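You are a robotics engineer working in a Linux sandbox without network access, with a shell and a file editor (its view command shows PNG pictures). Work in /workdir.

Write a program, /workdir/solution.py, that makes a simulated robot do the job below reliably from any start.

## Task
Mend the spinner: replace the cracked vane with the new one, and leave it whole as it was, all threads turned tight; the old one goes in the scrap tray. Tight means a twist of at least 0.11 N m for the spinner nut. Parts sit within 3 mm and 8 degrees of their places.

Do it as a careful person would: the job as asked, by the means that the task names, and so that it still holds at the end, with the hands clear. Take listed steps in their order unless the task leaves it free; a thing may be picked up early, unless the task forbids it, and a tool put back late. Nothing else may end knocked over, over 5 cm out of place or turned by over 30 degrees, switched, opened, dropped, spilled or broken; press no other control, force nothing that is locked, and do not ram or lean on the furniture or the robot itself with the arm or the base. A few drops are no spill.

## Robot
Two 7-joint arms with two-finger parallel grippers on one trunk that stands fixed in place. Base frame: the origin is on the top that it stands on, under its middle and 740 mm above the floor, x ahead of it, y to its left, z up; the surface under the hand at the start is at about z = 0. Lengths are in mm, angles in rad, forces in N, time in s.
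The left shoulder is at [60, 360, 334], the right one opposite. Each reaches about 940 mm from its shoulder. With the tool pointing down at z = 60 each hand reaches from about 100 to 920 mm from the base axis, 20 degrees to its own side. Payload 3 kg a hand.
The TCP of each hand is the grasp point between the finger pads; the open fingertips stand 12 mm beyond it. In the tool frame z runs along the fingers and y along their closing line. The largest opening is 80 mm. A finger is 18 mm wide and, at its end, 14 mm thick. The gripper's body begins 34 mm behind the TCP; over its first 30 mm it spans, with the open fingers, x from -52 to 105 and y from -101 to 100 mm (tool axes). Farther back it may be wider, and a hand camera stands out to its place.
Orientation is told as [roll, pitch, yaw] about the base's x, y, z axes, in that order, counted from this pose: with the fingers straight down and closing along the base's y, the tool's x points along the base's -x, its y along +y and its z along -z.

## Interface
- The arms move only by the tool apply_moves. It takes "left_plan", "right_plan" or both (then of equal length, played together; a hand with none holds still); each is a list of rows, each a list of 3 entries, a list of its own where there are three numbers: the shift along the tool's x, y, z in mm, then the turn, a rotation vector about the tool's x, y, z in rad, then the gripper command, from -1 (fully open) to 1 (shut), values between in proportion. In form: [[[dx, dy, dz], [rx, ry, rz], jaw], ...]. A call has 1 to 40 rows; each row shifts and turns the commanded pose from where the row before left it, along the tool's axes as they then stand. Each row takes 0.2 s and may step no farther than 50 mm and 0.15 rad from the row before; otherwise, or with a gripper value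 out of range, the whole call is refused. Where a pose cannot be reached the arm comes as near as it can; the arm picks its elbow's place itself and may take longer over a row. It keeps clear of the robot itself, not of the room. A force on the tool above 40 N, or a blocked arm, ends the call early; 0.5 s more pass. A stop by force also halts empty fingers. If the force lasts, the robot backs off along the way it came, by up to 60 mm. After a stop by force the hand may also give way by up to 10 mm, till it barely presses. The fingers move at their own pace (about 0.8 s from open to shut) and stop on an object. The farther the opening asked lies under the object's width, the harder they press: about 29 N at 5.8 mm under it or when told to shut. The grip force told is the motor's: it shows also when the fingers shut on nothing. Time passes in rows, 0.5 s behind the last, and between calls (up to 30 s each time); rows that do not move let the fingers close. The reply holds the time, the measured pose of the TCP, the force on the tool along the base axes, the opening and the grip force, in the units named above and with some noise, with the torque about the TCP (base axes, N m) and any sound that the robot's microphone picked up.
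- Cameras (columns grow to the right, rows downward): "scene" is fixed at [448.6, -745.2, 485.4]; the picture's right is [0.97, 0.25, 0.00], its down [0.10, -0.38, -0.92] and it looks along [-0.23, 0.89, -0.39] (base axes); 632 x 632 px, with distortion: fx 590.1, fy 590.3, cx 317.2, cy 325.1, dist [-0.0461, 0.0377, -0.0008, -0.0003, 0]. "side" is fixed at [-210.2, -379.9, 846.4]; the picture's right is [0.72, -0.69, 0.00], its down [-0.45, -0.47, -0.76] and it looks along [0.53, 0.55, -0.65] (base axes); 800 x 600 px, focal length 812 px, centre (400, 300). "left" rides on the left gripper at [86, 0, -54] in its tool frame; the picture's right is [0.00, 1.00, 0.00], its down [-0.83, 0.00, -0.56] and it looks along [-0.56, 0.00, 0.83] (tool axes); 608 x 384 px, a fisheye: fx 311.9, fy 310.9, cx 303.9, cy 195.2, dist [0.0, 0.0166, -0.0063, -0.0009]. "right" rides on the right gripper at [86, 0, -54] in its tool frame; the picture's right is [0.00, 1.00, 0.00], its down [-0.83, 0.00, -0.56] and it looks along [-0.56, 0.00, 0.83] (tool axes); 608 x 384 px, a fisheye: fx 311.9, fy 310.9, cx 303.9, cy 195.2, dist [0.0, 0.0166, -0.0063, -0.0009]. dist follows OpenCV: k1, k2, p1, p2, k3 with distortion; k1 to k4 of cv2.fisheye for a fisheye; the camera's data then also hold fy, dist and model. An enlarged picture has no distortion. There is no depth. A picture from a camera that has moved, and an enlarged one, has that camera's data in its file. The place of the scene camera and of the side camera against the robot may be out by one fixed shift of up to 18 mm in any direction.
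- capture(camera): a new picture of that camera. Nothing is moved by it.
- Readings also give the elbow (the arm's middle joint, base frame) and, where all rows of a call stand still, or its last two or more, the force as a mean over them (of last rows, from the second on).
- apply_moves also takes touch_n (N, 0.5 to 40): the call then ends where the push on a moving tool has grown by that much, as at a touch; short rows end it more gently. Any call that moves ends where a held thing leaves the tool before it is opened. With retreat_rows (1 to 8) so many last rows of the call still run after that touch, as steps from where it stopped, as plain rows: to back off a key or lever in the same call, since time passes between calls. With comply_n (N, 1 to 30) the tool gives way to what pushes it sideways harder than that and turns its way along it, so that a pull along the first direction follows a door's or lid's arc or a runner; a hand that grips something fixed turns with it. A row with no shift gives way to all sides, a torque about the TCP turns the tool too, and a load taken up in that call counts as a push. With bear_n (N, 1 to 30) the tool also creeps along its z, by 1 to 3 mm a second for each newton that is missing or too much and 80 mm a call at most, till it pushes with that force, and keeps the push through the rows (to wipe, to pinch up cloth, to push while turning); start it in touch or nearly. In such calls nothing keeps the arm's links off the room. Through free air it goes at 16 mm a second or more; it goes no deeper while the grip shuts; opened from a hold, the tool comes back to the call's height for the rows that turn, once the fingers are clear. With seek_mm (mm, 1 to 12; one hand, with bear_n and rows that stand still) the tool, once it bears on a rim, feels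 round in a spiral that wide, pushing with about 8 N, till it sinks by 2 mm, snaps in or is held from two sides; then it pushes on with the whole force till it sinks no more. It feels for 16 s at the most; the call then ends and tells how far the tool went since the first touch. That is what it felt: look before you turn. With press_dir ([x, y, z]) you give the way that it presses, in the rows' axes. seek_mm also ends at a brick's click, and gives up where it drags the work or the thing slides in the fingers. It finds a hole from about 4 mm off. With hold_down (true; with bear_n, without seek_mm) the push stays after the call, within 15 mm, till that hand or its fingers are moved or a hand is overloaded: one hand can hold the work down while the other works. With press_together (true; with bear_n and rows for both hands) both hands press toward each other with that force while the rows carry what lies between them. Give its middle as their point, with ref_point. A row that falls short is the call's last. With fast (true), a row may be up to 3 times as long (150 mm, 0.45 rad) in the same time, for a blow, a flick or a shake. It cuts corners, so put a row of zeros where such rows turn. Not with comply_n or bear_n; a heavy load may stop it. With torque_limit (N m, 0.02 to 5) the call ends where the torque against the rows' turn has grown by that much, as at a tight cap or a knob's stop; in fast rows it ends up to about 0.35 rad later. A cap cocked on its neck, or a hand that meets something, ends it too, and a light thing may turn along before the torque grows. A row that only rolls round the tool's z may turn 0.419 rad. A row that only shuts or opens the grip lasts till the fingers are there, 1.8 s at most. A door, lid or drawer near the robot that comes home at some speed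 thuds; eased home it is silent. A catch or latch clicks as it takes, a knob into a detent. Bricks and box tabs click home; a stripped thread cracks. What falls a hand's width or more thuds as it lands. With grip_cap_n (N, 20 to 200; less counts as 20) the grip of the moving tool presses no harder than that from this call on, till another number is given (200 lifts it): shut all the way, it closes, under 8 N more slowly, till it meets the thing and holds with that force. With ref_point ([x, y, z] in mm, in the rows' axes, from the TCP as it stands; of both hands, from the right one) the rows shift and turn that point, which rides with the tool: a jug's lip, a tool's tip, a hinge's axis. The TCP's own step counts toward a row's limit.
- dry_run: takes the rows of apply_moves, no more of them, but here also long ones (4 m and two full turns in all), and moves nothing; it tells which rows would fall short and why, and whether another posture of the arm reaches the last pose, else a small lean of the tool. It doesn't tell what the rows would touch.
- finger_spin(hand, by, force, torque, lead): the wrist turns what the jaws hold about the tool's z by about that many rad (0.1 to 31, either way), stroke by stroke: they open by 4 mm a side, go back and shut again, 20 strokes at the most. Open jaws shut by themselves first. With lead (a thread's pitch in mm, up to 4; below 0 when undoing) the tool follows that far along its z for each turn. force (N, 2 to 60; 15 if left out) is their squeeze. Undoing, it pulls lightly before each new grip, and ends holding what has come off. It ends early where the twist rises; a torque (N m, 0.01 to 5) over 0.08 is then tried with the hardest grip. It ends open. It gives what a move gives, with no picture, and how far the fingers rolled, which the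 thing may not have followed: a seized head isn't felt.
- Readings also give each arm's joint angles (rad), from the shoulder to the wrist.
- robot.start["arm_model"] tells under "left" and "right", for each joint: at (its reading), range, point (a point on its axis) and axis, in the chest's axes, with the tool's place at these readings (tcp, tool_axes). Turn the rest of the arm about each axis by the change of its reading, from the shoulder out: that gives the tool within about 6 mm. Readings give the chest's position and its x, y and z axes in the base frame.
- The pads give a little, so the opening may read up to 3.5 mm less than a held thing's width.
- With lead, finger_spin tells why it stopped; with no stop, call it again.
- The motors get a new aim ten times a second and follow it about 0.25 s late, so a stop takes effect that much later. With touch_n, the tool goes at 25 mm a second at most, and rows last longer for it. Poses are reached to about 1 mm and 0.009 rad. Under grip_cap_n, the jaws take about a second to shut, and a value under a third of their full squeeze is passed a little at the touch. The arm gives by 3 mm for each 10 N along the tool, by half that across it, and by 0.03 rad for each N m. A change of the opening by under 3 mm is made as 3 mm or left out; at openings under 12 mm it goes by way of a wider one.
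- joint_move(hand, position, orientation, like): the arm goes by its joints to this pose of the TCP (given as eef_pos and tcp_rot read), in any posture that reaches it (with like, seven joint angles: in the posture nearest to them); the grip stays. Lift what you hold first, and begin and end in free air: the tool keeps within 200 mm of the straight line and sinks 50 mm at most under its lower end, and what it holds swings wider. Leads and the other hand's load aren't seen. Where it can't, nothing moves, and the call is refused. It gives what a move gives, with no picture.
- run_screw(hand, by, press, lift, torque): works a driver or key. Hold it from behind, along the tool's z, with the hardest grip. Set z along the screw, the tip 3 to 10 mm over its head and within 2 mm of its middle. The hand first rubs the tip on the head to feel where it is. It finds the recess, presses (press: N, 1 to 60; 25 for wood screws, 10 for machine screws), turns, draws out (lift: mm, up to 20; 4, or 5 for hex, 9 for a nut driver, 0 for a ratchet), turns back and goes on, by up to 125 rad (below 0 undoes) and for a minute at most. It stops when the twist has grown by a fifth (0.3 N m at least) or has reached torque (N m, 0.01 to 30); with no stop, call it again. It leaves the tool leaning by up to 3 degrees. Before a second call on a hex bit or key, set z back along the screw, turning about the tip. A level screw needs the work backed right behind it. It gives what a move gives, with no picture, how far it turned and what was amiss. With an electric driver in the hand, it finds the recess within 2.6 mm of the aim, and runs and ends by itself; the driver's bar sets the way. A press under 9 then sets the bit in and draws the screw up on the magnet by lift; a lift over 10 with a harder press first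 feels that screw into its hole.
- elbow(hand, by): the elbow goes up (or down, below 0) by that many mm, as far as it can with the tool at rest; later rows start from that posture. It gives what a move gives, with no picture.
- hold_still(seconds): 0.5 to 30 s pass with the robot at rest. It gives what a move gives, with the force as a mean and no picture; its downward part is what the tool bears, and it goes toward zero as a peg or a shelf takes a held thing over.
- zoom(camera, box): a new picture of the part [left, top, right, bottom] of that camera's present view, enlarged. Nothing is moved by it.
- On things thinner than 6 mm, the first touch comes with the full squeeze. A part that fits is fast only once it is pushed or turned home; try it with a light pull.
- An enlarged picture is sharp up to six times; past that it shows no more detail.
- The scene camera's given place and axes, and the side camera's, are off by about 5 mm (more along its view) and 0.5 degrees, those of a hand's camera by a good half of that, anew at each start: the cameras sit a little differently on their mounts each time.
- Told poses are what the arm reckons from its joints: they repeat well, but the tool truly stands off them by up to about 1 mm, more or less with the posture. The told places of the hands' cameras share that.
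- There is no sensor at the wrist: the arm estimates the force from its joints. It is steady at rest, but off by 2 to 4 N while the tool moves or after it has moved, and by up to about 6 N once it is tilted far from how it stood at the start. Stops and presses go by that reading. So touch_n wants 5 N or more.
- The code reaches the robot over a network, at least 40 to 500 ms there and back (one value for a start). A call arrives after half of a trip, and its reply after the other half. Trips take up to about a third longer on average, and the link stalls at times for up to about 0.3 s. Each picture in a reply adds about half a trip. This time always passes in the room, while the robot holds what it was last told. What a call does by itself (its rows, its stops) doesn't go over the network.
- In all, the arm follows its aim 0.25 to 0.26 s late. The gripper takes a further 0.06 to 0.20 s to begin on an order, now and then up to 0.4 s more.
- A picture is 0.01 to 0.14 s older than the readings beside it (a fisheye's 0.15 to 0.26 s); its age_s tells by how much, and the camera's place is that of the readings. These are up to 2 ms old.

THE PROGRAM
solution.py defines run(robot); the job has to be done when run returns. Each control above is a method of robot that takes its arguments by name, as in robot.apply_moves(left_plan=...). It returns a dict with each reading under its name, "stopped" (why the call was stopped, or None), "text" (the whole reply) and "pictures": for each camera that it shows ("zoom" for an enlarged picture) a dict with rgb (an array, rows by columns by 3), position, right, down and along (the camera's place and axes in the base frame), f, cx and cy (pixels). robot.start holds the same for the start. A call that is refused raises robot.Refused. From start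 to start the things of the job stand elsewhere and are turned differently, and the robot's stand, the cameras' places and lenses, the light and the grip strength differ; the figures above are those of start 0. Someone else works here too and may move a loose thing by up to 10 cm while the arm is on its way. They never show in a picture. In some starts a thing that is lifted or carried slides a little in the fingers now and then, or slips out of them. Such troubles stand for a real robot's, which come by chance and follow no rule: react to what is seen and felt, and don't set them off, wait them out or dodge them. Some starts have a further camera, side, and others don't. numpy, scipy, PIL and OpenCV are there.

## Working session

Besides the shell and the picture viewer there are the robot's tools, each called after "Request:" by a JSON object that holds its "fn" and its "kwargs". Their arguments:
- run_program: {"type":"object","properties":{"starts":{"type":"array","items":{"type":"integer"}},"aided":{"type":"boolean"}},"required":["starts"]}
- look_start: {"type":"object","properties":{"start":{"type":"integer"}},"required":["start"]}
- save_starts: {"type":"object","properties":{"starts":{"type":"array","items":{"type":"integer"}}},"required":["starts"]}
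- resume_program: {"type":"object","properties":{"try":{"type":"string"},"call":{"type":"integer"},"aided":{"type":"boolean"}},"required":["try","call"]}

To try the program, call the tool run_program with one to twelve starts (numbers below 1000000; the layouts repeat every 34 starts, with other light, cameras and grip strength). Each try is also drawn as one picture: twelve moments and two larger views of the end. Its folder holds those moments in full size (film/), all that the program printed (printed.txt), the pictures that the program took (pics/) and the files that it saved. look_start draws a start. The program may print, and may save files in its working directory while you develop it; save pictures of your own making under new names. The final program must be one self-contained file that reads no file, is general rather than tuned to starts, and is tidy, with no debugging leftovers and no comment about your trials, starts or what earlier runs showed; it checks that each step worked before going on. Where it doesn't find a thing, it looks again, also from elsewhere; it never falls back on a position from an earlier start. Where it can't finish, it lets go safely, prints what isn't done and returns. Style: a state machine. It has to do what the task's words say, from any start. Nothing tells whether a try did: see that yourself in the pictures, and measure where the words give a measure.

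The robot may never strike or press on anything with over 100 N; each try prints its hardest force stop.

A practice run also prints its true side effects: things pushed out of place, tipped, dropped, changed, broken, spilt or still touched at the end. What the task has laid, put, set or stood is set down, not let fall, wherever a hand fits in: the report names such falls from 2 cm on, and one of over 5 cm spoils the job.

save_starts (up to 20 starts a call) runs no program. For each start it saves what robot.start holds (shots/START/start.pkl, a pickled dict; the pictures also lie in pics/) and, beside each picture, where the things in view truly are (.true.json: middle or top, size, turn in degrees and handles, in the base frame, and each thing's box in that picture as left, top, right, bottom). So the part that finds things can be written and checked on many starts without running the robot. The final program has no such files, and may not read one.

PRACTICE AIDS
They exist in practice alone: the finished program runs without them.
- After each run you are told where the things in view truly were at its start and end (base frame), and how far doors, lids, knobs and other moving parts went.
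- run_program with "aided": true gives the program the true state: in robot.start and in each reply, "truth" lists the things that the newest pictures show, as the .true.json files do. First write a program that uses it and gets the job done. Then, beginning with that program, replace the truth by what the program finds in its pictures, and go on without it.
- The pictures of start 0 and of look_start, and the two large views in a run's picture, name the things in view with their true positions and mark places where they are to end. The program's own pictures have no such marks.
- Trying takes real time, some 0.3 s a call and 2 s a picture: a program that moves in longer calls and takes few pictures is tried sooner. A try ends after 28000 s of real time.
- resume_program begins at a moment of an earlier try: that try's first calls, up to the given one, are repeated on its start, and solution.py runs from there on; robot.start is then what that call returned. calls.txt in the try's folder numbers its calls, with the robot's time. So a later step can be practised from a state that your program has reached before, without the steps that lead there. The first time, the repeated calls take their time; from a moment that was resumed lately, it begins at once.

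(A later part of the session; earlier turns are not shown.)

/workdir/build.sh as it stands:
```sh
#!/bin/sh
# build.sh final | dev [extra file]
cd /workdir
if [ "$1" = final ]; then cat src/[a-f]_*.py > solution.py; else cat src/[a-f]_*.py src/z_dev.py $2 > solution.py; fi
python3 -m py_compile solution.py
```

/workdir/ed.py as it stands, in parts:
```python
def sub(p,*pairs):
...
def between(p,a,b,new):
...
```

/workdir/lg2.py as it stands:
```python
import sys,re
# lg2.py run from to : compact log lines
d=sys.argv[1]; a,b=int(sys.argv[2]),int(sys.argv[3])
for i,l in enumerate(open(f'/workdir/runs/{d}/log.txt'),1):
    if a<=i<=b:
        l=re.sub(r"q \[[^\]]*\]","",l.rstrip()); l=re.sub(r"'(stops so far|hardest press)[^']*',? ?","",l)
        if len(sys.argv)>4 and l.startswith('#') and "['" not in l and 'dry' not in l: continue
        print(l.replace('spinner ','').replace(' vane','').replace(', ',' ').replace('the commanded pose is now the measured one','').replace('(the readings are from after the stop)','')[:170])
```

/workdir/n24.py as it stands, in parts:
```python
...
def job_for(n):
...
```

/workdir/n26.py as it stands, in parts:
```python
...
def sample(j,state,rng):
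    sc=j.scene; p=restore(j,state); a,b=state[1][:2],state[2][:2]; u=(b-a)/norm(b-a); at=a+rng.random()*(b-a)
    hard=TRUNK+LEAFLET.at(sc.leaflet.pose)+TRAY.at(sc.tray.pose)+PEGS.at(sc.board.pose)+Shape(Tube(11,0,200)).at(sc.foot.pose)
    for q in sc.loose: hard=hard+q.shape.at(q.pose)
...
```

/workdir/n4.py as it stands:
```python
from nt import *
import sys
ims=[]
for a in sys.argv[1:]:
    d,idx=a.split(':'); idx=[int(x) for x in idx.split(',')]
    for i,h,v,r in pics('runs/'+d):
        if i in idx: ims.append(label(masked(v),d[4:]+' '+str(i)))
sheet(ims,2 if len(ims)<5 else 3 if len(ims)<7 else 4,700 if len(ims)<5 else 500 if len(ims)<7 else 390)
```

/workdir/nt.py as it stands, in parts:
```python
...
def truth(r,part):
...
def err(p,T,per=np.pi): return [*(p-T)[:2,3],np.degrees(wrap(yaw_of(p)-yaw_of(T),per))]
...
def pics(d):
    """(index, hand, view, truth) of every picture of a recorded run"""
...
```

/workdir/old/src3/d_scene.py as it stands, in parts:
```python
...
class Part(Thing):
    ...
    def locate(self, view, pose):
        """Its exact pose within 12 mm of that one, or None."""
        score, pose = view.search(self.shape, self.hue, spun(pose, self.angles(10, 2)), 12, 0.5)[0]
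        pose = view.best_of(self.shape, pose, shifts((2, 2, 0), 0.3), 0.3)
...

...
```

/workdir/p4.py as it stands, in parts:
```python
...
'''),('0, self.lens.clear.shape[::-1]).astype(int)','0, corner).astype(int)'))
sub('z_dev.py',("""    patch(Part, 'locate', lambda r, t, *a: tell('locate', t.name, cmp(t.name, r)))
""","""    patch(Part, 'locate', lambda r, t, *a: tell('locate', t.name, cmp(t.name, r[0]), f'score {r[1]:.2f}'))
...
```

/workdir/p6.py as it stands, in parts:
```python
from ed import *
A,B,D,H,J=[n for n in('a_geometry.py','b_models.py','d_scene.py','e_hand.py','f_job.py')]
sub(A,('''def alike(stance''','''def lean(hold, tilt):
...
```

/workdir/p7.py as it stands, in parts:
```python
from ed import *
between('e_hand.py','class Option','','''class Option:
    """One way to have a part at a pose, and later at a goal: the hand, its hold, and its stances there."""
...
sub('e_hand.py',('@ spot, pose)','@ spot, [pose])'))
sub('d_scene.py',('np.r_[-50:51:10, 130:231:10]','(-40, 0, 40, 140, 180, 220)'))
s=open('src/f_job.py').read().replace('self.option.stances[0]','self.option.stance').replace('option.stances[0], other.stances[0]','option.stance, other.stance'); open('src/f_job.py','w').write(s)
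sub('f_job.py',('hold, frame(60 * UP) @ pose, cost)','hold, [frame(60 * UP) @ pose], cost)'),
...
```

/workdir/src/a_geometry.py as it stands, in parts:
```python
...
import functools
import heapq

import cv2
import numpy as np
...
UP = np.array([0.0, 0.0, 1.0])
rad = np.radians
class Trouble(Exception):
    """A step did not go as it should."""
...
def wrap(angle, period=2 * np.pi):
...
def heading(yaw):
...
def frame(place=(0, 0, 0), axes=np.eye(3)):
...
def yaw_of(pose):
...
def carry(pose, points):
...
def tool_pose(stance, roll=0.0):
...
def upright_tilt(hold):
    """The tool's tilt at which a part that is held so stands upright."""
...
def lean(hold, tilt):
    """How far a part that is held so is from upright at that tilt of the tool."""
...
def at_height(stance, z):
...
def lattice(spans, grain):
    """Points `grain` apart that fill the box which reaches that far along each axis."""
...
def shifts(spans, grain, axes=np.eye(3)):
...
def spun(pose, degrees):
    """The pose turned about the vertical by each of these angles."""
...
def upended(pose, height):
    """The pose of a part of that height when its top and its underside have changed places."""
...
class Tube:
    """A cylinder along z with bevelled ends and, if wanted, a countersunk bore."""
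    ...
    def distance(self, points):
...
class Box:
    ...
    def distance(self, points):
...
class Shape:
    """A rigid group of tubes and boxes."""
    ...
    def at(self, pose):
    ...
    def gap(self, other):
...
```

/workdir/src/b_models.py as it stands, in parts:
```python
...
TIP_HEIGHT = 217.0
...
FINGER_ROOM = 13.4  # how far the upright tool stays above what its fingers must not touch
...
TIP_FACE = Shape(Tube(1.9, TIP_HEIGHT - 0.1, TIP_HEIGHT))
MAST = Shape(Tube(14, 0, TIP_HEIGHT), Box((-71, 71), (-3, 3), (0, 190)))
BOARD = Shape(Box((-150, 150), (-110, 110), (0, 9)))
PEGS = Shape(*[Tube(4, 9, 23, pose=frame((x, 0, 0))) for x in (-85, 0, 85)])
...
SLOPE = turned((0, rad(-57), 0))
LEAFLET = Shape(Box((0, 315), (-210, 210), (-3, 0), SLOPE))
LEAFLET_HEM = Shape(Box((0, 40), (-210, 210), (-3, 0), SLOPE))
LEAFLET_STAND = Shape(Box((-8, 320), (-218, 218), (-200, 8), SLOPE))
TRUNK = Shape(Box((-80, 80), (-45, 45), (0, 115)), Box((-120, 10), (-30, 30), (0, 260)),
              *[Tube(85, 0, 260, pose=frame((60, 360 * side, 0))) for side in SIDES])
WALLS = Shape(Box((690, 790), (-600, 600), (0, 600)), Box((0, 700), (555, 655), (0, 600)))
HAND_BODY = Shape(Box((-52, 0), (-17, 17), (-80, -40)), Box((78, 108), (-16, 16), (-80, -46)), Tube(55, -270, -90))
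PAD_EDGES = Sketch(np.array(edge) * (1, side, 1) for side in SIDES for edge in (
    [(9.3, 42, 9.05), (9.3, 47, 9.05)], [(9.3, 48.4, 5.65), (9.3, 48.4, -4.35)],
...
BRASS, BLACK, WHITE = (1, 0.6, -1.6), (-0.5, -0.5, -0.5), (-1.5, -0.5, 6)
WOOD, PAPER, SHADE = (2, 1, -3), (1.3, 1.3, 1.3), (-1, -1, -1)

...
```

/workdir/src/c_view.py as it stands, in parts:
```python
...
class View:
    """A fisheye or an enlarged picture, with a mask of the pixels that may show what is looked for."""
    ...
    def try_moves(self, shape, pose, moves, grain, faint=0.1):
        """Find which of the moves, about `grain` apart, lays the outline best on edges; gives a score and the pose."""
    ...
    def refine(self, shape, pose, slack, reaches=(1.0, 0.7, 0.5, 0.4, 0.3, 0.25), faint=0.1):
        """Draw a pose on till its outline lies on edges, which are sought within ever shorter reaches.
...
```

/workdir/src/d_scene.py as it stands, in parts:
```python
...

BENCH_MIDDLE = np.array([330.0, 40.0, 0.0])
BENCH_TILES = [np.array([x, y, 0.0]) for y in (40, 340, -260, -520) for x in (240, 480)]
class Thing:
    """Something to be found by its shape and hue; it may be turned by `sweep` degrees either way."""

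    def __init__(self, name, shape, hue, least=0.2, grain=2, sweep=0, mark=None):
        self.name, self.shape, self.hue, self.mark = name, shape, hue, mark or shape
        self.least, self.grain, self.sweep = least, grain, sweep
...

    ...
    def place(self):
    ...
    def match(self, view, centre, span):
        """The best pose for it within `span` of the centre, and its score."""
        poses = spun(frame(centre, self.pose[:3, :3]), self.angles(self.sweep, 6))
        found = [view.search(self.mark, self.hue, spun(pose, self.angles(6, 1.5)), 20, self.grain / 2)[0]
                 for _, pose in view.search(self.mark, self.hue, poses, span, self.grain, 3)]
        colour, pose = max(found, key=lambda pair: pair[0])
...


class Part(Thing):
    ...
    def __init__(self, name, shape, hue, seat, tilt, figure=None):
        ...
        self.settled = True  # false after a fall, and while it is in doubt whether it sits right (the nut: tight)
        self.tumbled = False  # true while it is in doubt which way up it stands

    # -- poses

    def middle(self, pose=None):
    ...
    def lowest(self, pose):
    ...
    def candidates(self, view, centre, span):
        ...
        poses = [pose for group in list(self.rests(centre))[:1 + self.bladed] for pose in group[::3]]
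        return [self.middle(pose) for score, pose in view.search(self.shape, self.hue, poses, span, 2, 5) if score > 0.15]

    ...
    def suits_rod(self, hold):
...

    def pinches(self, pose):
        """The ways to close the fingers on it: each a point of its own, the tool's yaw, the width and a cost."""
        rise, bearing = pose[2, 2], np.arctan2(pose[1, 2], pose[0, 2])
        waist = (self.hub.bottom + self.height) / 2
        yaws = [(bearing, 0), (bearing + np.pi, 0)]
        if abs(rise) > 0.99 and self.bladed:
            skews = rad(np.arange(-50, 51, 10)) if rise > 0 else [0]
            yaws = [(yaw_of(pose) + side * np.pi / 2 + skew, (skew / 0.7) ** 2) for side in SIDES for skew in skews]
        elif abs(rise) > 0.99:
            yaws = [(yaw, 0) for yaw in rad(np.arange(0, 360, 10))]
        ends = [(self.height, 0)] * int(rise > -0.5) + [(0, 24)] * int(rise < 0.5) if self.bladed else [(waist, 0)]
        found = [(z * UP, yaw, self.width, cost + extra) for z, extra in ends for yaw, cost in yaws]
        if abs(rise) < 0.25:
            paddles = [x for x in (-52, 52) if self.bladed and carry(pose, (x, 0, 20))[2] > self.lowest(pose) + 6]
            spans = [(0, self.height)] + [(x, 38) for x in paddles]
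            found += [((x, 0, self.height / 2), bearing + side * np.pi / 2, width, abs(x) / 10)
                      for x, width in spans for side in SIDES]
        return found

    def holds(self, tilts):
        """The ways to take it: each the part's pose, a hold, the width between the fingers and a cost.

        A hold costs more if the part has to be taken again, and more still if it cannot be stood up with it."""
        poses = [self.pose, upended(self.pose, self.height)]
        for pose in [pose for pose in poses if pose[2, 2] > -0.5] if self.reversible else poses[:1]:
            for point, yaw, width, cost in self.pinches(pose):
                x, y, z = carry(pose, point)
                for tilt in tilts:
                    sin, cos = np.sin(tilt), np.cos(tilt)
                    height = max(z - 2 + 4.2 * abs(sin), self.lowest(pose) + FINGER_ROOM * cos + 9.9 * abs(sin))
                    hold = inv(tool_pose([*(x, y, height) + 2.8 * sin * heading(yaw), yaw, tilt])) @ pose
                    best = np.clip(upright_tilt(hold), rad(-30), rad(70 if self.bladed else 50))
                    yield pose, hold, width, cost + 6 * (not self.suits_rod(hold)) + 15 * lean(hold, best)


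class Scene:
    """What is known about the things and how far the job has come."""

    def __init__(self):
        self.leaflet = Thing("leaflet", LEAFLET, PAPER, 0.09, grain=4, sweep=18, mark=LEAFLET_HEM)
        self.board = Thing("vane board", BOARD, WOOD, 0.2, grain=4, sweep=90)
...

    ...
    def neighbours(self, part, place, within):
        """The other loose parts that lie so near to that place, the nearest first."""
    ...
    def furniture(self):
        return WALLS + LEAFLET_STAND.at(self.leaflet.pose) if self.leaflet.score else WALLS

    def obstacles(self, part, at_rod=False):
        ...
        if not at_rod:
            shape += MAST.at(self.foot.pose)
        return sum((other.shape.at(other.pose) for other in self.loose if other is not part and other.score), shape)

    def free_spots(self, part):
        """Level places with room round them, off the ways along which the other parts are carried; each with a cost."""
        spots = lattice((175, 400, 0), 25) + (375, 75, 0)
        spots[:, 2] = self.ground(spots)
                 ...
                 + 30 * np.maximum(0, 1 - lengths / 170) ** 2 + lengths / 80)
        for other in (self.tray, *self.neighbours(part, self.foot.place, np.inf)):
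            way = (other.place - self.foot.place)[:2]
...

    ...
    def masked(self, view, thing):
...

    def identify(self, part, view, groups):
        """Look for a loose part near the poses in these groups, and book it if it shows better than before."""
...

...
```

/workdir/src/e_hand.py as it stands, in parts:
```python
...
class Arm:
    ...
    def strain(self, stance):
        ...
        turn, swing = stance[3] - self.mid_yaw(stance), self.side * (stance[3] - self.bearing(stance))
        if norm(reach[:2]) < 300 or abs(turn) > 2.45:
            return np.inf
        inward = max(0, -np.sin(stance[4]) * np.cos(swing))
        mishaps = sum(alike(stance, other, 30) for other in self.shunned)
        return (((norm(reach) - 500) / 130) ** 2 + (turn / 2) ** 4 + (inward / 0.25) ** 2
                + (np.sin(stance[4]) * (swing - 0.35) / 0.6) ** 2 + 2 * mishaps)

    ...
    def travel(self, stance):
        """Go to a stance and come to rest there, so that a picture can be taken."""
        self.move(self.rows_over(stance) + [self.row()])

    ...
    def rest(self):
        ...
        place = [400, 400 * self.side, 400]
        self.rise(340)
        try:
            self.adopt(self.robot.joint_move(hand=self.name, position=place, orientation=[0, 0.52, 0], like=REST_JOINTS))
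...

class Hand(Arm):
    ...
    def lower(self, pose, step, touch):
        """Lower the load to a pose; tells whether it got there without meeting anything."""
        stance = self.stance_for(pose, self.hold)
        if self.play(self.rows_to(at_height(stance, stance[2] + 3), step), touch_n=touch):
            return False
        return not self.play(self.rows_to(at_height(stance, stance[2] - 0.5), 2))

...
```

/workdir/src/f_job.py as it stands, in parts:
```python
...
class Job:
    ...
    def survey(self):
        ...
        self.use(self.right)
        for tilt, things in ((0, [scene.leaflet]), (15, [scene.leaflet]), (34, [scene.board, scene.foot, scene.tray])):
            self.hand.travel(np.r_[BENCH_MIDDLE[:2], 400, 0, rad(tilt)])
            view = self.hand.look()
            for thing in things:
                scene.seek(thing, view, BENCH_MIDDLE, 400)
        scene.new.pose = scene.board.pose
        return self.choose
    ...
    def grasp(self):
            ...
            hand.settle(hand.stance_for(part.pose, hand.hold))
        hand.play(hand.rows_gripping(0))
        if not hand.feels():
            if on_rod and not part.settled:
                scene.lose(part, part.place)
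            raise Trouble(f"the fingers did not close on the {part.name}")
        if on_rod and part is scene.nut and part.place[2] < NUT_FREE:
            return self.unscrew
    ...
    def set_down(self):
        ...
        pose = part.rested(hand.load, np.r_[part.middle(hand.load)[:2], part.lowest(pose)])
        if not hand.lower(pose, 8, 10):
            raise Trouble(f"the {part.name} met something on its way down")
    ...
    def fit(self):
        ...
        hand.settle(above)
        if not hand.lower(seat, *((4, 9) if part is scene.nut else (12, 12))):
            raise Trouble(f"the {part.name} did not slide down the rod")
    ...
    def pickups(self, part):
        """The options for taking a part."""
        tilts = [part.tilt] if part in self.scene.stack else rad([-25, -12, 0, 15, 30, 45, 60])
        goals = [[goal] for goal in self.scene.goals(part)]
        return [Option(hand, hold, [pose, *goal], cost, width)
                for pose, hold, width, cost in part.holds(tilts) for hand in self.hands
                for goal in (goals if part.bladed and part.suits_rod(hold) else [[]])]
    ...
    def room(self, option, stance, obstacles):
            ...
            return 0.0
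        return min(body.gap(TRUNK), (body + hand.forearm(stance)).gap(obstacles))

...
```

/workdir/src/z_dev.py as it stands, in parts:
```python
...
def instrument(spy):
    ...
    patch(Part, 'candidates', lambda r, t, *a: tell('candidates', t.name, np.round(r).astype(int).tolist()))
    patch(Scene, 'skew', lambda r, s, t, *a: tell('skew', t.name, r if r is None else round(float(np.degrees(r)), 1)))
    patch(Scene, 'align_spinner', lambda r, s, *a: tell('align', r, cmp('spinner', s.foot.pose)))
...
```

```bash
cd /workdir && cat > n28.py <<'E'
import re,glob,numpy as np
out=[]
for d in sorted(glob.glob('runs/01[5-9]_*')+glob.glob('runs/02*')):
    L=open(d+'/log.txt').read().split('\n'); foot=None
    for i,l in enumerate(L):
        m=re.search(r'(align True|tip None) \[([-\d.]+), ([-\d.]+)',l)
        if m: foot=np.array([float(m[2]),float(m[3])])
        m=re.match(r'INJECT slip (.*) (\d+) of (\d+)',l)
        if not m: continue
        key={'nut':'spinner nut','washer':'thrust washer','spacer':'vane spacer'}.get(m[1],m[1]); pos=None
        tcp=re.search(r'\[([-\d.]+), ([-\d.]+), ([-\d.]+)\]',L[i+1])
        for x in L[i+1:i+14]:
            if x.startswith('== grasp'): break
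            q=re.search(key+r' \[(.*?)\]',x) if '>>' in x else None
            if q: pos=[int(v) for v in q[1].split(',')]
        if pos and tcp and pos[2]<200:
            t=np.array([float(v) for v in tcp.groups()]); r=np.hypot(*(pos[:2]-foot))
            out.append((r,f"{m[1][:3]} r{r:.0f} z{pos[2]} t{pos[4]} (tcp r{np.hypot(*(t[:2]-foot)):.0f} z{t[2]:.0f})"))
print(len(out)); print(' | '.join(s for r,s in sorted(out)))
E
python3 n28.py
```

```text
54
was r1 z194 t0 (tcp r18 z290) | was r2 z194 t0 (tcp r40 z290) | was r32 z21 t175 (tcp r52 z290) | spa r73 z7 t0 (tcp r75 z176) | spa r73 z7 t0 (tcp r109 z290) | new r81 z12 t87 (tcp r88 z290) | gre r82 z11 t90 (tcp r54 z290) | nut r91 z7 t0 (tcp r97 z290) | nut r93 z7 t0 (tcp r92 z175) | nut r94 z7 t0 (tcp r133 z290) | spa r96 z7 t0 (tcp r127 z290) | nut r98 z7 t0 (tcp r99 z290) | gre r102 z20 t0 (tcp r100 z291) | nut r102 z7 t0 (tcp r104 z210) | nut r116 z7 t0 (tcp r86 z290) | nut r118 z7 t0 (tcp r105 z290) | gre r119 z10 t90 (tcp r106 z290) | was r127 z5 t0 (tcp r126 z152) | nut r128 z7 t0 (tcp r44 z290) | spa r129 z9 t90 (tcp r60 z290) | gre r130 z20 t0 (tcp r134 z111) | spa r131 z8 t0 (tcp r113 z290) | gre r143 z20 t0 (tcp r144 z222) | new r150 z51 t90 (tcp r146 z289) | was r152 z5 t0 (tcp r171 z221) | nut r154 z7 t0 (tcp r153 z118) | cra r155 z20 t0 (tcp r178 z290) | gre r157 z23 t5 (tcp r151 z222) | gre r158 z20 t180 (tcp r146 z254) | was r159 z5 t0 (tcp r161 z290) | cra r167 z20 t102 (tcp r184 z290) | nut r172 z7 t0 (tcp r144 z290) | spa r175 z7 t0 (tcp r160 z290) | gre r176 z20 t0 (tcp r178 z223) | spa r177 z9 t90 (tcp r46 z289) | gre r179 z20 t90 (tcp r73 z291) | gre r180 z20 t90 (tcp r218 z290) | nut r180 z7 t0 (tcp r181 z118) | spa r183 z7 t0 (tcp r182 z171) | nut r188 z7 t180 (tcp r153 z153) | cra r194 z24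 t89 (tcp r154 z290) | nut r203 z7 t0 (tcp r204 z187) | spa r207 z16 t0 (tcp r205 z175) | nut r213 z16 t0 (tcp r205 z252) | gre r225 z20 t90 (tcp r51 z290) | nut r226 z12 t90 (tcp r130 z289) | cra r260 z23 t93 (tcp r117 z290) | new r299 z10 t90 (tcp r210 z290) | spa r311 z16 t0 (tcp r269 z291) | spa r312 z16 t0 (tcp r312 z252) | nut r319 z12 t90 (tcp r20 z290) | was r363 z5 t0 (tcp r389 z290) | new r464 z13 t90 (tcp r369 z289) | spa r695 z11 t84 (tcp r456 z291)
```

```bash
cd /workdir && grep -c " o 4[78]\.[0-9] " runs/01[78]_*/log.txt | grep -v ":0"; grep -c " o \(49\|50\)\.[0-9] " runs/01[78]_*/log.txt | grep -v ":0"; for s in 51 52; do python3 tr.py 018_start$s 4 2 9 | grep -v "^#.*o [0-9.]* *$" | cut -c1-230 | grep -B4 -A1 "blocked\|met some"; done
```

```text
runs/018_start54/log.txt:33
!! TROUBLE the spacer slipped out of the fingers
== recover spacer
...
   plan ('left' 0.3 [[427 203 25 0 45]])
#152 281.3 l [428.1 202.4 129.1] [-0.002 0.787 -0.004] F [-0.2 -0.1 -0.6] M -0.12 o 27.9  ['the left wrist leant on something up to 24 N' 'stopped in row 12 (left hand): the arm was blocked 
      >> leaflet [577 17 133 -90 0]
!! TROUBLE stopped in row 12 (left hand): the arm was blocked (hand on something outside); 
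== recover spacer
#153 282.1 l [428.1 202.5 129.2] [-0.002 0.787 -0.004] F [-0.1 0.0 -0.3] M -0.13 o 27.9  []
...
#160 290.4 l [427.5 202.1 75.7] [-0.002 0.785 -0.351] F [0.4 -1.5 -0.8] M -0.39 o 27.9  []
#161 291.2 l [426.9 202.3 75.6] [-0.002 0.785 -0.351] F [0.7 -1.5 -1.1] M -0.43 o 27.9  []
#162 293.9 l [430.7 201.3 34.9] [0.004 0.772 -0.347] F [0.2 -0.1 -0.8] M -0.1 o 27.9  ['the left wrist leant on something up to 56 N' 'stopped in row 5 (left hand): the arm was blocked; ']
      >> leaflet [614 15 141 -91 5]
!! TROUBLE stopped in row 5 (left hand): the arm was blocked; 
== recover spacer
   @262 inspect green True [199.4 176.0 35.4] y-20.2 t0.7 ERR [-0.6 -0.0 0.4] -0.2 hold [-27.1 0.2 29.9] sh [0.7]
#263 538.0 r [201.0 177.5 52.0] [0.002 0.778 1.047] F [0.0 0.9 -1.8] M 0.0 o 20.0  ['stopped in row 5 (right hand): the force on the tool changed by as much as was asked; the commanded pose 
      >> green [199 175 20 -12 0]
   lower False
!! TROUBLE the green met something on its way down
== recover green
```

```bash
cd /workdir && grep "match leaflet" runs/018_start{49,50,51}/log.txt | cut -c1-170; rm -f my/s1.png; python3 n4.py 018_start51:4,6 018_start49:4,6; python3 lg2.py 018_start52 396 412; grep -n "#262\|#263\|#261" runs/018_start52/log.txt | cut -c1-20
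```

```text
runs/018_start49/log.txt:   @6 match leaflet [225.2, -60.8, 0.0] y-5.9 t0.0 ERR [-239.8, -137.4, 0.0] -7.9 score 0.00 sh [0.42, 0.26, 0.2]
runs/018_start49/log.txt:   @8 match leaflet [462.1, 74.3, 0.0] y1.6 t0.0 ERR [-2.9, -2.4, 0.0] -0.4 score 0.26 sh [0.25, 0.15, 0.84]
runs/018_start50/log.txt:   @6 match leaflet [478.5, 46.8, 0.0] y2.6 t0.0 ERR [2.4, -5.2, 0.0] -0.4 score 0.19 sh [0.08, 0.24, 0.56]
runs/018_start50/log.txt:   @8 match leaflet [479.1, 47.3, 0.0] y2.7 t0.0 ERR [3.0, -4.7, 0.0] -0.3 score 0.28 sh [0.14, 0.23, 0.79]
runs/018_start51/log.txt:   @6 match leaflet [221.6, 150.5, 0.0] y8.1 t0.0 ERR [-249.5, 140.8, 0.0] 6.1 score 0.00 sh [0.32, 0.11, 0.12]
runs/018_start51/log.txt:   @8 match leaflet [109.5, -66.7, 0.0] y-7.3 t0.0 ERR [-361.6, -76.4, 0.0] -9.3 score 0.00 sh [0.25, 0.16, 0.18]
   @253 locate green [200.2 176.2 -1.9] y-19.7 t0.1 ERR [0.2 0.2 -1.9] 0.3 score 0.43 sh [0.16 0.09 0.53]
== grasp green
#254 521.9 r [201.2 177.7 91.5] [0.0 0.787 1.049] F [1.9 0.5 -0.7] M -0.21 o 31.8 
#255 525.0 r [201.3 177.6 40.3] [-0.002 0.787 1.049] F [-0.2 1.0 -1.3] M 0.13 o 31.8 
   @256 locate green [200.2 176.3 -1.9] y-19.7 t0.3 ERR [0.2 0.3 -1.9] 0.3 score 0.45 sh [0.52 0.83 0.54]
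#257 527.1 r [201.3 177.7 40.5] [0.0 0.787 1.049] F [-0.2 1.0 -1.2] M 0.13 o 31.8 
#258 528.8 r [200.2 178.0 40.5] [-0.007 0.783 1.051] F [1.1 0.4 -2.5] M -0.04 o 20.7 
== lift green
#259 531.5 r [200.6 177.8 86.3] [-0.007 0.783 1.051] F [-0.2 -0.3 -3.3] M -0.14 o 20.7 
      >> green [200 176 66 -20 0]
== park green
   plan ('right' 5.9 [[201 177 41 60 45]])
== set_down green
#261 534.4 r [200.5 177.3 75.7] [0.002 0.777 1.047] F [1.1 -0.9 -0.9] M -0.1 o 20.7 
      >> green [200 176 55 -20 0]
   @262 inspect green True [199.4 176.0 35.4] y-20.2 t0.7 ERR [-0.6 -0.0 0.4] -0.2 hold [-27.1 0.2 29.9] sh [0.7]
#263 538.0 r [201.0 177.5 52.0] [0.002 0.778 1.047] F [0.0 0.9 -1.8] M 0.0 o 20.0  ['stopped in row 5 (right hand): the force on the tool changed by as much as was asked;
409:#261 534.4 r [20
412:#263 538.0 r [20
```

View /workdir/my/s1.png

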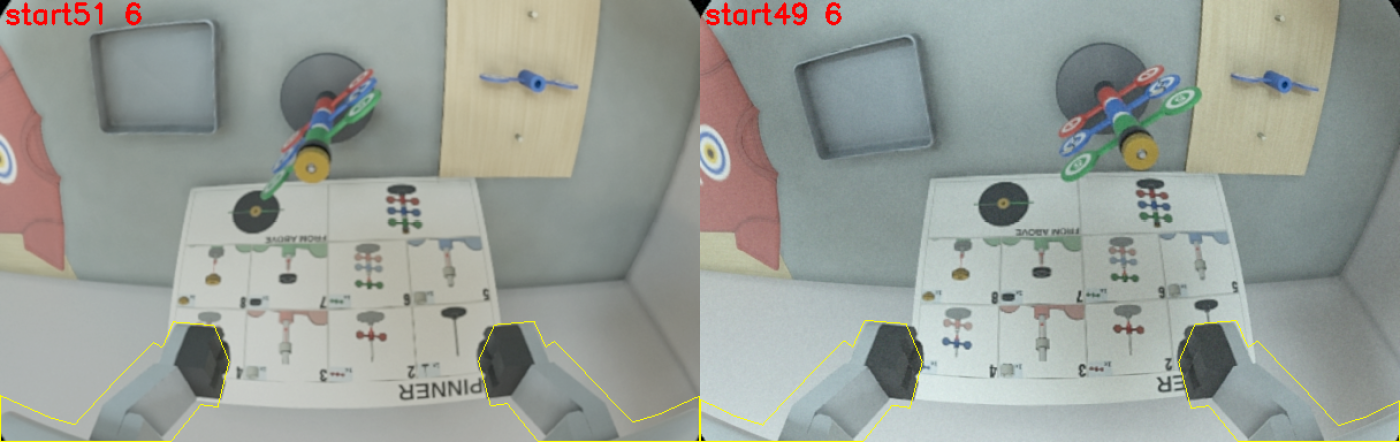

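```bash
cd /workdir && python3 - <<'E'
from n24 import *
names=collections.Counter() if 0 else {}
L=[]
for n in range(24):
    for f in glob.glob(f'shots/{n}/pics/*.true.json'):
        for t in json.load(open(f))['things']: names[t['name']]=names.get(t['name'],0)+1
    sc=job_for(n).scene; L.append([*sc.leaflet.place[:2],np.degrees(yaw_of(sc.leaflet.pose)),sc.leaflet.place[1]-sc.foot.place[1]])
print(names); L=np.array(L); print(L.min(0).round(),L.max(0).round())
E
rm -f my/s1.png; python3 - <<'E'
import cv2,numpy as np
ims=[cv2.resize(cv2.imread(f'/workdir/shots/{n}/pics/000_scene.png'),(400,400),interpolation=cv2.INTER_AREA)[120:] for n in (0,3,7,12,17,20)]
cv2.imwrite('/workdir/my/s1.png',np.vstack([np.hstack(ims[:3]),np.hstack(ims[3:])]))
E
```

```text
{'spinner foot': 96, 'red vane': 96, 'vane spacer': 192, 'new vane': 96, 'green vane': 96, 'thrust washer': 96, 'spinner nut': 96, 'cracked vane': 96, 'scrap': 96, 'spinner leaflet': 96, 'scrap tray': 32, 'vane board': 40}
[449.  10.  -8. -61.] [478. 113.   5.  87.]
```

View /workdir/my/s1.png

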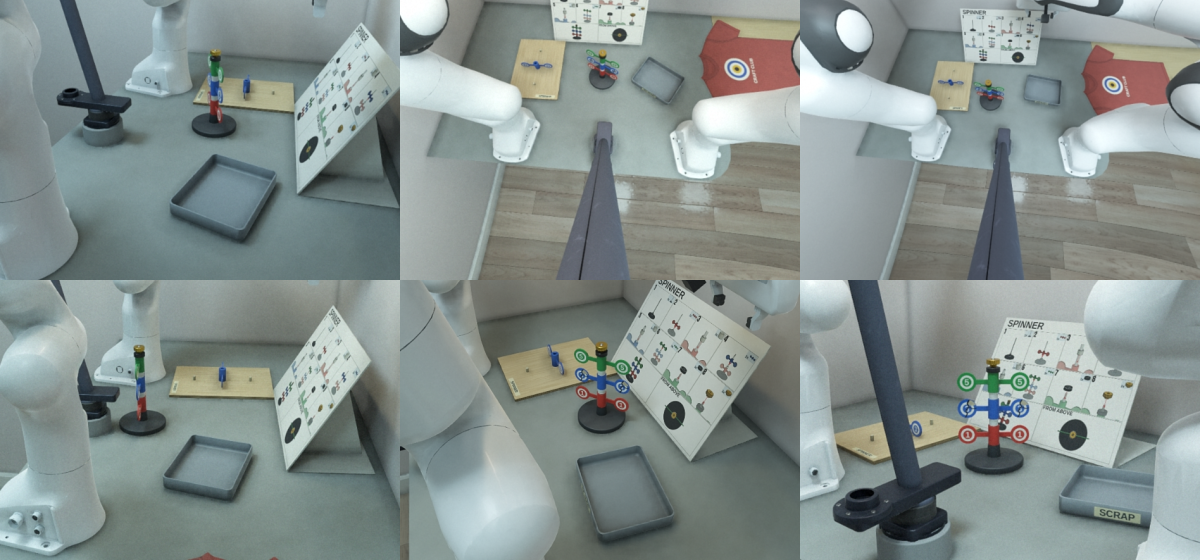

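```bash
cd /workdir && cat > n29.py <<'E'
from n18 import *
try: V=pickle.load(open('my/leaf.pkl','rb'))
except FileNotFoundError:
    V=[]
    for d in sorted(glob.glob('runs/01[4568]_start*')):
        vs=[]
        for i,h,v,T in pics(d):
            vs.append((v.pic,np.uint8(v.clear),truth(T,'leaflet')))
            if len(vs)==3: break
        V.append((d,vs))
    pickle.dump(V,open('my/leaf.pkl','wb'))
for d,vs in V:
    out=[]; S=Scene()
    for pic,clear,tt in vs[:2]:
        v=View(pic); v.clear=np.float32(clear); S.leaflet.pose=frame(BENCH_MIDDLE)
        pose,score=S.leaflet.match(S.masked(v,S.leaflet),np.array([520.,40,0]),160)
        out.append(np.r_[score*100,err(pose,tt)].round().astype(int).tolist())
    if min(o[0] for o in out)<14 or max(abs(o[1]) for o in out)>4: print(d[5:],out)
print(len(V))
E
time python3 n29.py
```

```text
014_start3 [[21, 5, -4, 0], [28, 4, -4, 0]]
014_start6 [[16, 5, -3, 0], [22, 4, 3, 0]]
014_start9 [[0, 7, 15, -2], [18, -1, -1, 1]]
015_start15 [[12, 7, -2, -2], [19, 7, -2, -2]]
015_start16 [[12, 1, -1, -2], [23, 0, -2, -1]]
015_start17 [[12, 12, -3, -2], [22, 5, -6, 1]]
015_start19 [[12, 5, -1, -2], [25, 2, -4, 0]]
016_start14 [[13, 3, -3, 0], [24, 2, -2, 0]]
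016_start15 [[12, 7, -1, -2], [18, 7, -1, -2]]
016_start16 [[12, 1, -1, -2], [22, -1, -2, -1]]
016_start17 [[12, 12, -3, -2], [22, 5, -5, 1]]
016_start22 [[13, 4, -4, -1], [30, 1, -6, 0]]
018_start49 [[12, 0, -2, -1], [17, 0, 0, -2]]
018_start51 [[0, 8, -2, -3], [9, 7, -2, -2]]
48
real	0m56.167s
user	0m54.090s
sys	0m2.424s
```

```bash
cd /workdir && cat > n30.py <<'E'
from n18 import *
V=pickle.load(open('my/leaf.pkl','rb')); R=[]
t0=time.time()
for d,vs in V:
    out=[]
    for pic,clear,tt in vs[:2]:
        v=View(pic); v.clear=np.float32(clear); S=Scene(); v=S.masked(v,S.leaflet)
        found=[v.try_moves(LEAFLET,p,shifts((90,150,0),5),5) for p in spun(frame((480,40,0)),np.arange(-18,19,2))]
        s,pose=max(found,key=lambda f:f[0])
        pose,share=v.refine(LEAFLET,pose,(5,5,0,0,0,.05),4*np.array([2,1.25,1,.75]))
        out.append(np.r_[s*100,share*100,err(pose,tt)].round().astype(int).tolist())
    R.append(out)
R=np.array(R); print(time.time()-t0)
for k in (0,1): print(np.percentile(R[:,k],[0,5,50,95,100],axis=0).round())
E
time python3 n30.py
```

```text
72.972407579422
[[ 42.  32. -16. -11.  -2.]
 [ 42.  36. -15.  -8.  -2.]
 [ 45.  50.  -1.  -2.   0.]
 [ 50.  59.   2.   6.   2.]
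 [ 51.  64.   2.   7.   4.]]
[[57. 55. -3. -8. -1.]
 [57. 63. -2. -6.  0.]
 [61. 76.  1. -2.  0.]
 [64. 82.  4.  3.  1.]
 [64. 87.  5.  4.  1.]]
real	1m13.426s
user	1m6.232s
sys	0m10.251s
```

```bash
cd /workdir && cat ed.py && python3 - <<'E'
from ed import *
sub('b_models.py',
('MAST = Shape(Tube(14, 0, TIP_HEIGHT), Box((-71, 71), (-3, 3), (0, 190)))\n',''),
('''LEAFLET_HEM = Shape(Box((0, 40), (-210, 210), (-3, 0), SLOPE))
LEAFLET_STAND = Shape(Box((-8, 320), (-218, 218), (-200, 8), SLOPE))
''','''LEAFLET_STAND = Shape(Box((0, 320), (-214, 214), (-200, 1), SLOPE))
BACK_STRIP = Shape(Box((440, 690), (-260, 360), (0, 270)))  # kept clear of if the leaflet cannot be made out
'''),
('HAND_BODY = Shape(Box((-52, 0), (-17, 17), (-80, -40)), Box((78, 108), (-16, 16), (-80, -46)), Tube(55, -270, -90))',
 '''HAND_BODY = Shape(Box((-52, 0), (-17, 17), (-80, -40)), Box((78, 108), (-16, 16), (-80, -46)),
                  Box((-30, 30), (-100, 100), (-100, -64)), Tube(55, -270, -90))'''),
('WOOD, PAPER, SHADE = (2, 1, -3), (1.3, 1.3, 1.3), (-1, -1, -1)','WOOD, SHADE = (2, 1, -3), (-1, -1, -1)'))
sub('d_scene.py',
('BENCH_MIDDLE = np.array([330.0, 40.0, 0.0])','BENCH_MIDDLE, BENCH_BACK = np.array([330.0, 40.0, 0.0]), np.array([480.0, 40.0, 0.0])'),
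('''grain=2, sweep=0, mark=None):
        self.name, self.shape, self.hue, self.mark = name, shape, hue, mark or shape''','''grain=2, sweep=0):
        self.name, self.shape, self.hue = name, shape, hue'''),
('def __init__(self, name, shape, hue, least=0.2','def __init__(self, name, shape, hue=None, least=0.2'),
('view.search(self.mark, self.hue, spun','view.search(self.shape, self.hue, spun'),
('view.search(self.mark, self.hue, poses','view.search(self.shape, self.hue, poses'),
('Thing("leaflet", LEAFLET, PAPER, 0.09, grain=4, sweep=18, mark=LEAFLET_HEM)','Thing("leaflet", LEAFLET)'),
('''        self.tumbled = False  # true while it is in doubt which way up it stands
''','''        self.tumbled = False  # true while it is in doubt which way up it stands
        self.haunts = []  # the places from which it has been picked up
'''),
('''        return WALLS + LEAFLET_STAND.at(self.leaflet.pose) if self.leaflet.score else WALLS
''','''        return WALLS + (LEAFLET_STAND.at(self.leaflet.pose) if self.leaflet.score else BACK_STRIP)

    def mast(self):
        """The rod with what is on it; it reaches down to the bench, as the hand comes from above."""
        top = max(part.seat + part.height for part in self.stack if part.bladed)
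        hubs = Tube(14, 0, self.stack[-1].seat + self.stack[-1].height)
        return Shape(Tube(5, 0, TIP_HEIGHT), hubs, Box((-71, 71), (-3, 3), (0, top))).at(self.foot.pose)
'''),
('shape += MAST.at(self.foot.pose)','shape += self.mast()'),
('spots = lattice((175, 400, 0), 25) + (375, 75, 0)','spots = lattice((175, 375, 0), 25) + (375, 75, 0)'),
('''        for other in (self.tray, *self.neighbours(part, self.foot.place, np.inf)):''','''        for haunt in part.haunts:
            costs += 6 * np.maximum(0, 1 - norm(spots - haunt, axis=1) / 150)
        for other in (self.tray, *self.neighbours(part, self.foot.place, np.inf)):'''),
('''    def identify(self, part, view, groups):''','''    def find_leaflet(self, view):
        """The leaflet hardly differs from the bench in colour, so it is sought by its edges alone."""
        view, moves = self.masked(view, self.leaflet), shifts((100, 160, 0), 5)
        found = [view.try_moves(LEAFLET, pose, moves, 5) for pose in spun(frame(BENCH_BACK), np.arange(-18, 19, 2))]
        pose, share = view.refine(LEAFLET, max(found, key=lambda pair: pair[0])[1], (5, 5, 0, 0, 0, 0.05), (8, 5, 4, 3))
        if share > 0.48:
            self.leaflet.pose, self.leaflet.score = pose, share

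    def identify(self, part, view, groups):'''))
between('d_scene.py','    def pinches(self, pose):','class Scene:','''    def pinches(self, pose):
        """The ways to close the fingers on it: each a point of its own, the tool's yaw, the width and a cost."""
        rise, waist = pose[2, 2], (self.hub.bottom + self.height) / 2 * UP
        ends = [(self.height * UP, 0)] * int(rise > -0.5) + [(0 * UP, 24)] * int(rise < 0.5) if self.bladed else [(waist, 0)]
        paddles = [(waist + (x, 0, 0), 5) for x in (-52, 52) if self.bladed]
        for turn in rad(np.arange(0, 360, 10)):
            if abs(rise) > 0.99:
                skew = wrap(turn - np.pi / 2, np.pi) * self.bladed
                spans = [(point, self.width, cost + (skew / 0.7) ** 2) for point, cost in ends if abs(skew) < 0.9]
                yaw = yaw_of(pose) + turn
            else:
                along, across = np.abs([np.cos(turn), np.sin(turn)])
                if along > across:
                    spans = [(point, self.width * along + min(self.height, 19) * across, cost) for point, cost in ends]
                else:
                    spans = [(waist, self.width * along + self.height * across, 0)] * int(abs(rise) < 0.25)
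                    spans += [(point, 38, cost) for point, cost in paddles if carry(pose, point)[2] > self.lowest(pose) + 6]
                spans = [(point, width, cost + 50 * along * across) for point, width, cost in spans
                         if not self.bladed or along * across < 0.35]
                yaw = np.arctan2(pose[1, 2], pose[0, 2]) + turn
            yield from ((point, yaw, width, cost) for point, width, cost in spans)

    def holds(self, tilts, offsets=(0,)):
        """The ways to take it: each the part's pose, a hold, the width between the fingers and a cost.

        A hold costs more if the part has to be taken again, and more still if it cannot be stood up with it."""
        poses = [self.pose, upended(self.pose, self.height)]
        for pose in [pose for pose in poses if pose[2, 2] > -0.5] if self.reversible else poses[:1]:
            for (point, yaw, width, cost), tilt, offset in itertools.product(self.pinches(pose), tilts, offsets):
                sin, cos, place = np.sin(tilt), np.cos(tilt), carry(pose, point)
                place[2] = max(place[2] - 2 + 4.2 * abs(sin), self.lowest(pose) + FINGER_ROOM * cos + 9.9 * abs(sin))
                hold = inv(tool_pose([*place + (offset + 2.8 * sin) * heading(yaw), yaw, tilt])) @ pose
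                best = np.clip(upright_tilt(hold), rad(-30), rad(70 if self.bladed else 50))
                yield pose, hold, width, cost + 2 * abs(offset) + 6 * (not self.suits_rod(hold)) + 15 * lean(hold, best)


''')
sub('a_geometry.py',('import heapq\n','import heapq\nimport itertools\n'))
sub('e_hand.py',
('if norm(reach[:2]) < 300 or abs(turn) > 2.45:','if norm(reach[:2]) < 240 or abs(turn) > 2.45:'),
('''        inward = max(0, -np.sin(stance[4]) * np.cos(swing))
''','''        inward, cramped = max(0, -np.sin(stance[4]) * np.cos(swing)), max(0, 300 - norm(reach[:2]))
'''),
('(inward / 0.25) ** 2\n','(inward / 0.25) ** 2 + cramped\n'),
('''        """Go to a stance and come to rest there, so that a picture can be taken."""
        self.move(self.rows_over(stance) + [self.row()])''','''        """Go to a stance, gently with a load, and come to rest there so that a picture can be taken."""
        self.move(self.rows_over(stance, 26 if self.jaw == 1 else 40) + [self.row()])'''),
('''        self.rise(340)
        try:''','''        stopped = self.play(self.rows_to(at_height(self.stance, max(340, self.stance[2]))))
        if stopped:
            raise Trouble(stopped)
        try:'''),
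('''        """Lower the load to a pose; tells whether it got there without meeting anything."""
        stance = self.stance_for(pose, self.hold)
        if self.play(self.rows_to(at_height(stance, stance[2] + 3), step), touch_n=touch):
            return False
        return not self.play(self.rows_to(at_height(stance, stance[2] - 0.5), 2))''','''        """Lower the load to a pose, or till it meets something; tells how far above the pose it has stopped."""
        stance = self.stance_for(pose, self.hold)
        if not self.play(self.rows_to(at_height(stance, stance[2] + 3), step), touch_n=touch):
            self.play(self.rows_to(at_height(stance, stance[2] - 0.5), 2))
        return self.stance[2] - stance[2]'''))
sub('f_job.py',
('''        for tilt, things in ((0, [scene.leaflet]), (15, [scene.leaflet]), (34, [scene.board, scene.foot, scene.tray])):
            self.hand.travel(np.r_[BENCH_MIDDLE[:2], 400, 0, rad(tilt)])
            view = self.hand.look()
            for thing in things:
                scene.seek(thing, view, BENCH_MIDDLE, 400)
''','''        for tilt in (15, 7, 22):
            if not scene.leaflet.score:
                self.hand.travel(np.r_[BENCH_MIDDLE[:2], 400, 0, rad(tilt)])
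                scene.find_leaflet(self.hand.look())
        self.hand.travel(np.r_[BENCH_MIDDLE[:2], 400, 0, rad(34)])
        view = self.hand.look()
        for thing in (scene.board, scene.foot, scene.tray):
            scene.seek(thing, view, BENCH_MIDDLE, 400)
'''),
('''        hand.play(hand.rows_gripping(0))
        if not hand.feels():
            if on_rod''','''        hand.play(hand.rows_gripping(0))
        if not on_rod:  # a part that is taken askew may turn square to the fingers
            hand.width = np.clip(hand.read("opening") + 1, min(part.width, part.height), hand.width)
            part.haunts.append(part.middle())
        if not hand.feels():
            if on_rod'''),
('if not hand.lower(pose, 8, 10):','if hand.lower(pose, 8, 10) > 15:'),
('if not hand.lower(seat, *((4, 9) if part is scene.nut else (12, 12))):','if hand.lower(seat, *((4, 9) if part is scene.nut else (12, 12))) > 0:'),
('''        tilts = [part.tilt] if part in self.scene.stack else rad([-25, -12, 0, 15, 30, 45, 60])
''','''        ways = ([part.tilt],) if part in self.scene.stack else (rad([-25, -12, 0, 15, 30, 45, 60]), (0, -5, 5))
'''),
('in part.holds(tilts) for hand','in part.holds(*ways) for hand'),
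('[:1500]','[:3000]'),
('''        return min(body.gap(TRUNK), (body + hand.forearm(stance)).gap(obstacles))''','''        gap = obstacles.distance(body.skin).min()
        return min(body.gap(TRUNK), (body + hand.forearm(stance)).gap(obstacles)) if gap > 2 else gap'''))
sub('z_dev.py',("    patch(Scene, 'skew',","    patch(Scene, 'find_leaflet', lambda r, s, *a: tell('leaflet', cmp('leaflet', s.leaflet.pose), s.leaflet.score))\n    patch(Scene, 'skew',"))
E
sed -i 's/hard=TRUNK+/hard=TRUNK+/' n26.py; export OMP_NUM_THREADS=1 OPENBLAS_NUM_THREADS=1; time python3 n24.py 0 9 | cut -c1-330
```

```text
def sub(p,*pairs):
    p='/workdir/src/'+p; s=open(p).read()
    for a,b in pairs:
        assert s.count(a)==1,(p,a,s.count(a))
        s=s.replace(a,b)
    open(p,'w').write(s)
def between(p,a,b,new):
    p='/workdir/src/'+p; s=open(p).read(); i=s.index(a); j=s.index(b,i) if b else len(s)
    open(p,'w').write(s[:i]+new+s[j:])
0 8s nut r0.1>3.5[200,-25,13,180,0] was r0.0>4.5[350,0,13,100,0] gre l2.2>5.9[352,201,41,20,45] spa l0.2>6.9[377,425,25,0,45] cra r2.4>0.3[348,-152,45,40,45] new l2.8>1.6 spa l0.4>0.2 gre l3.0>1.0 was r0.0>0.0 nut l0.4>1.8
9 6s nut r0.0>4.0[200,-50,13,140,0] was r0.0>5.3[525,-275,13,80,0] gre r2.6>6.9[226,202,41,60,45] spa l0.1>5.2[327,225,16,0,45] cra r2.4>0.9[334,-168,45,60,45] new l3.2>2.2 spa l0.1>0.1 gre r4.9>1.3 was r0.0>0.0 nut l0.3>0.8
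real	0m14.399s
user	0m14.199s
sys	0m0.051s
```

```bash
cd /workdir && python3 - <<'E'
from ed import *
sub('d_scene.py',
('rise, waist = pose[2, 2], (self.hub.bottom + self.height) / 2 * UP','rise, middle = pose[2, 2], self.height / 2 * UP'),
('''        ends = [(self.height * UP, 0)] * int(rise > -0.5) + [(0 * UP, 24)] * int(rise < 0.5) if self.bladed else [(waist, 0)]
        paddles = [(waist + (x, 0, 0), 5) for x in (-52, 52) if self.bladed]
''','''        ends, paddles = [(middle + self.hub.bottom / 2 * UP, 0)], []
        if self.bladed:
            ends = [(self.height * UP, 0)] * int(rise > -0.5) + [(0 * UP, 24)] * int(rise < 0.5)
            paddles = [point for point in middle + [(-52, 0, 0), (52, 0, 0)] if carry(pose, point)[2] > self.lowest(pose) + 6]
'''),
('spans = [(waist, self.width * along','spans = [(middle, self.width * along'),
('spans += [(point, 38, cost) for point, cost in paddles if carry(pose, point)[2] > self.lowest(pose) + 6]','spans += [(point, 38, 8) for point in paddles]'))
E
export OMP_NUM_THREADS=1 OPENBLAS_NUM_THREADS=1; (timeout 560 python3 n26.py 0 > my/mc0.txt &  timeout 560 python3 n26.py 1 > my/mc1.txt; wait); cat my/mc0.txt my/mc1.txt | cut -c1-900; python3 n27.py
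```

```text
[('nut down', 7), ('nut down FAIL', 1), ('nut lying', 15), ('nut lying FAIL', 1), ('nut stuck', 19), ('nut stuck FAIL', 6), ('nut up', 17), ('nut up FAIL', 3), ('spacer down', 4), ('spacer lying', 9), ('spacer lying FAIL', 1), ('spacer stuck', 8), ('spacer stuck FAIL', 2), ('spacer up', 13), ('spacer up FAIL', 1), ('vane down', 8), ('vane down FAIL', 1), ('vane lying', 45), ('vane up', 43), ('vane up FAIL', 5), ('washer down', 11), ('washer down FAIL', 2), ('washer lying', 3), ('washer stuck', 6), ('washer stuck FAIL', 1), ('washer up', 32), ('washer up FAIL', 6)] 317s
bad 44,70,92,94,102,110,118,134,148,166,170,172,190,222,258,262,274,288,306,346,352,376,384,386,430,440,464,466,468,476
hi 19
[('nut down', 5), ('nut down FAIL', 1), ('nut lying', 17), ('nut lying FAIL', 1), ('nut stuck', 13), ('nut stuck FAIL', 5), ('nut up', 15), ('nut up FAIL', 3), ('spacer down', 7), ('spacer down FAIL', 1), ('spacer lying', 12), ('spacer stuck', 13), ('spacer stuck FAIL', 2), ('spacer up', 13), ('spacer up FAIL', 1), ('vane down', 5), ('vane lying', 59), ('vane up', 33), ('vane up FAIL', 2), ('washer down', 8), ('washer down FAIL', 1), ('washer lying', 7), ('washer lying FAIL', 1), ('washer stuck', 3), ('washer stuck FAIL', 1), ('washer up', 30), ('washer up FAIL', 4)] 288s
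bad 13,35,39,51,53,61,73,105,109,139,163,181,193,215,273,305,307,309,317,353,381,389,419
hi 15
r<130 1 / 85 352nu
r<80 5 / 29 109ns 166wd 170nd 288nu 384ns
r<60 18 / 92 13wu 35ns 39ns 53gu 92sl 105gu 134wu 163ns 273ws 305wu 309wl 346nu 376nd 386ss 389nl 440wu 466ns 476ns
r<40 23 / 44 44nu 51su 61nu 70cu 73ns 102wu 110ss 139nu 148gu 172wd 181wu 222wu 258gu 262nl 274nu 306wu 317sd 353wu 381nu 419nd 430ns 464su
free 1 / 140 193wd
pegs 0 / 8 
tray 1 / 46 118ns
board 1 / 18 307ss
trunk 1 / 8 94ws
leaflet 2 / 10 190wu 215ss
```

```bash
cd /workdir && python3 - <<'E'
from ed import *
sub('d_scene.py',('(offset + 2.8 * sin) * heading(yaw)','(offset * cos + 2.8 * sin) * heading(yaw)'))
E
./build.sh dev && python3 -c "import ast;ast.parse(open('solution.py').read())"
```

```text
(no output)
```

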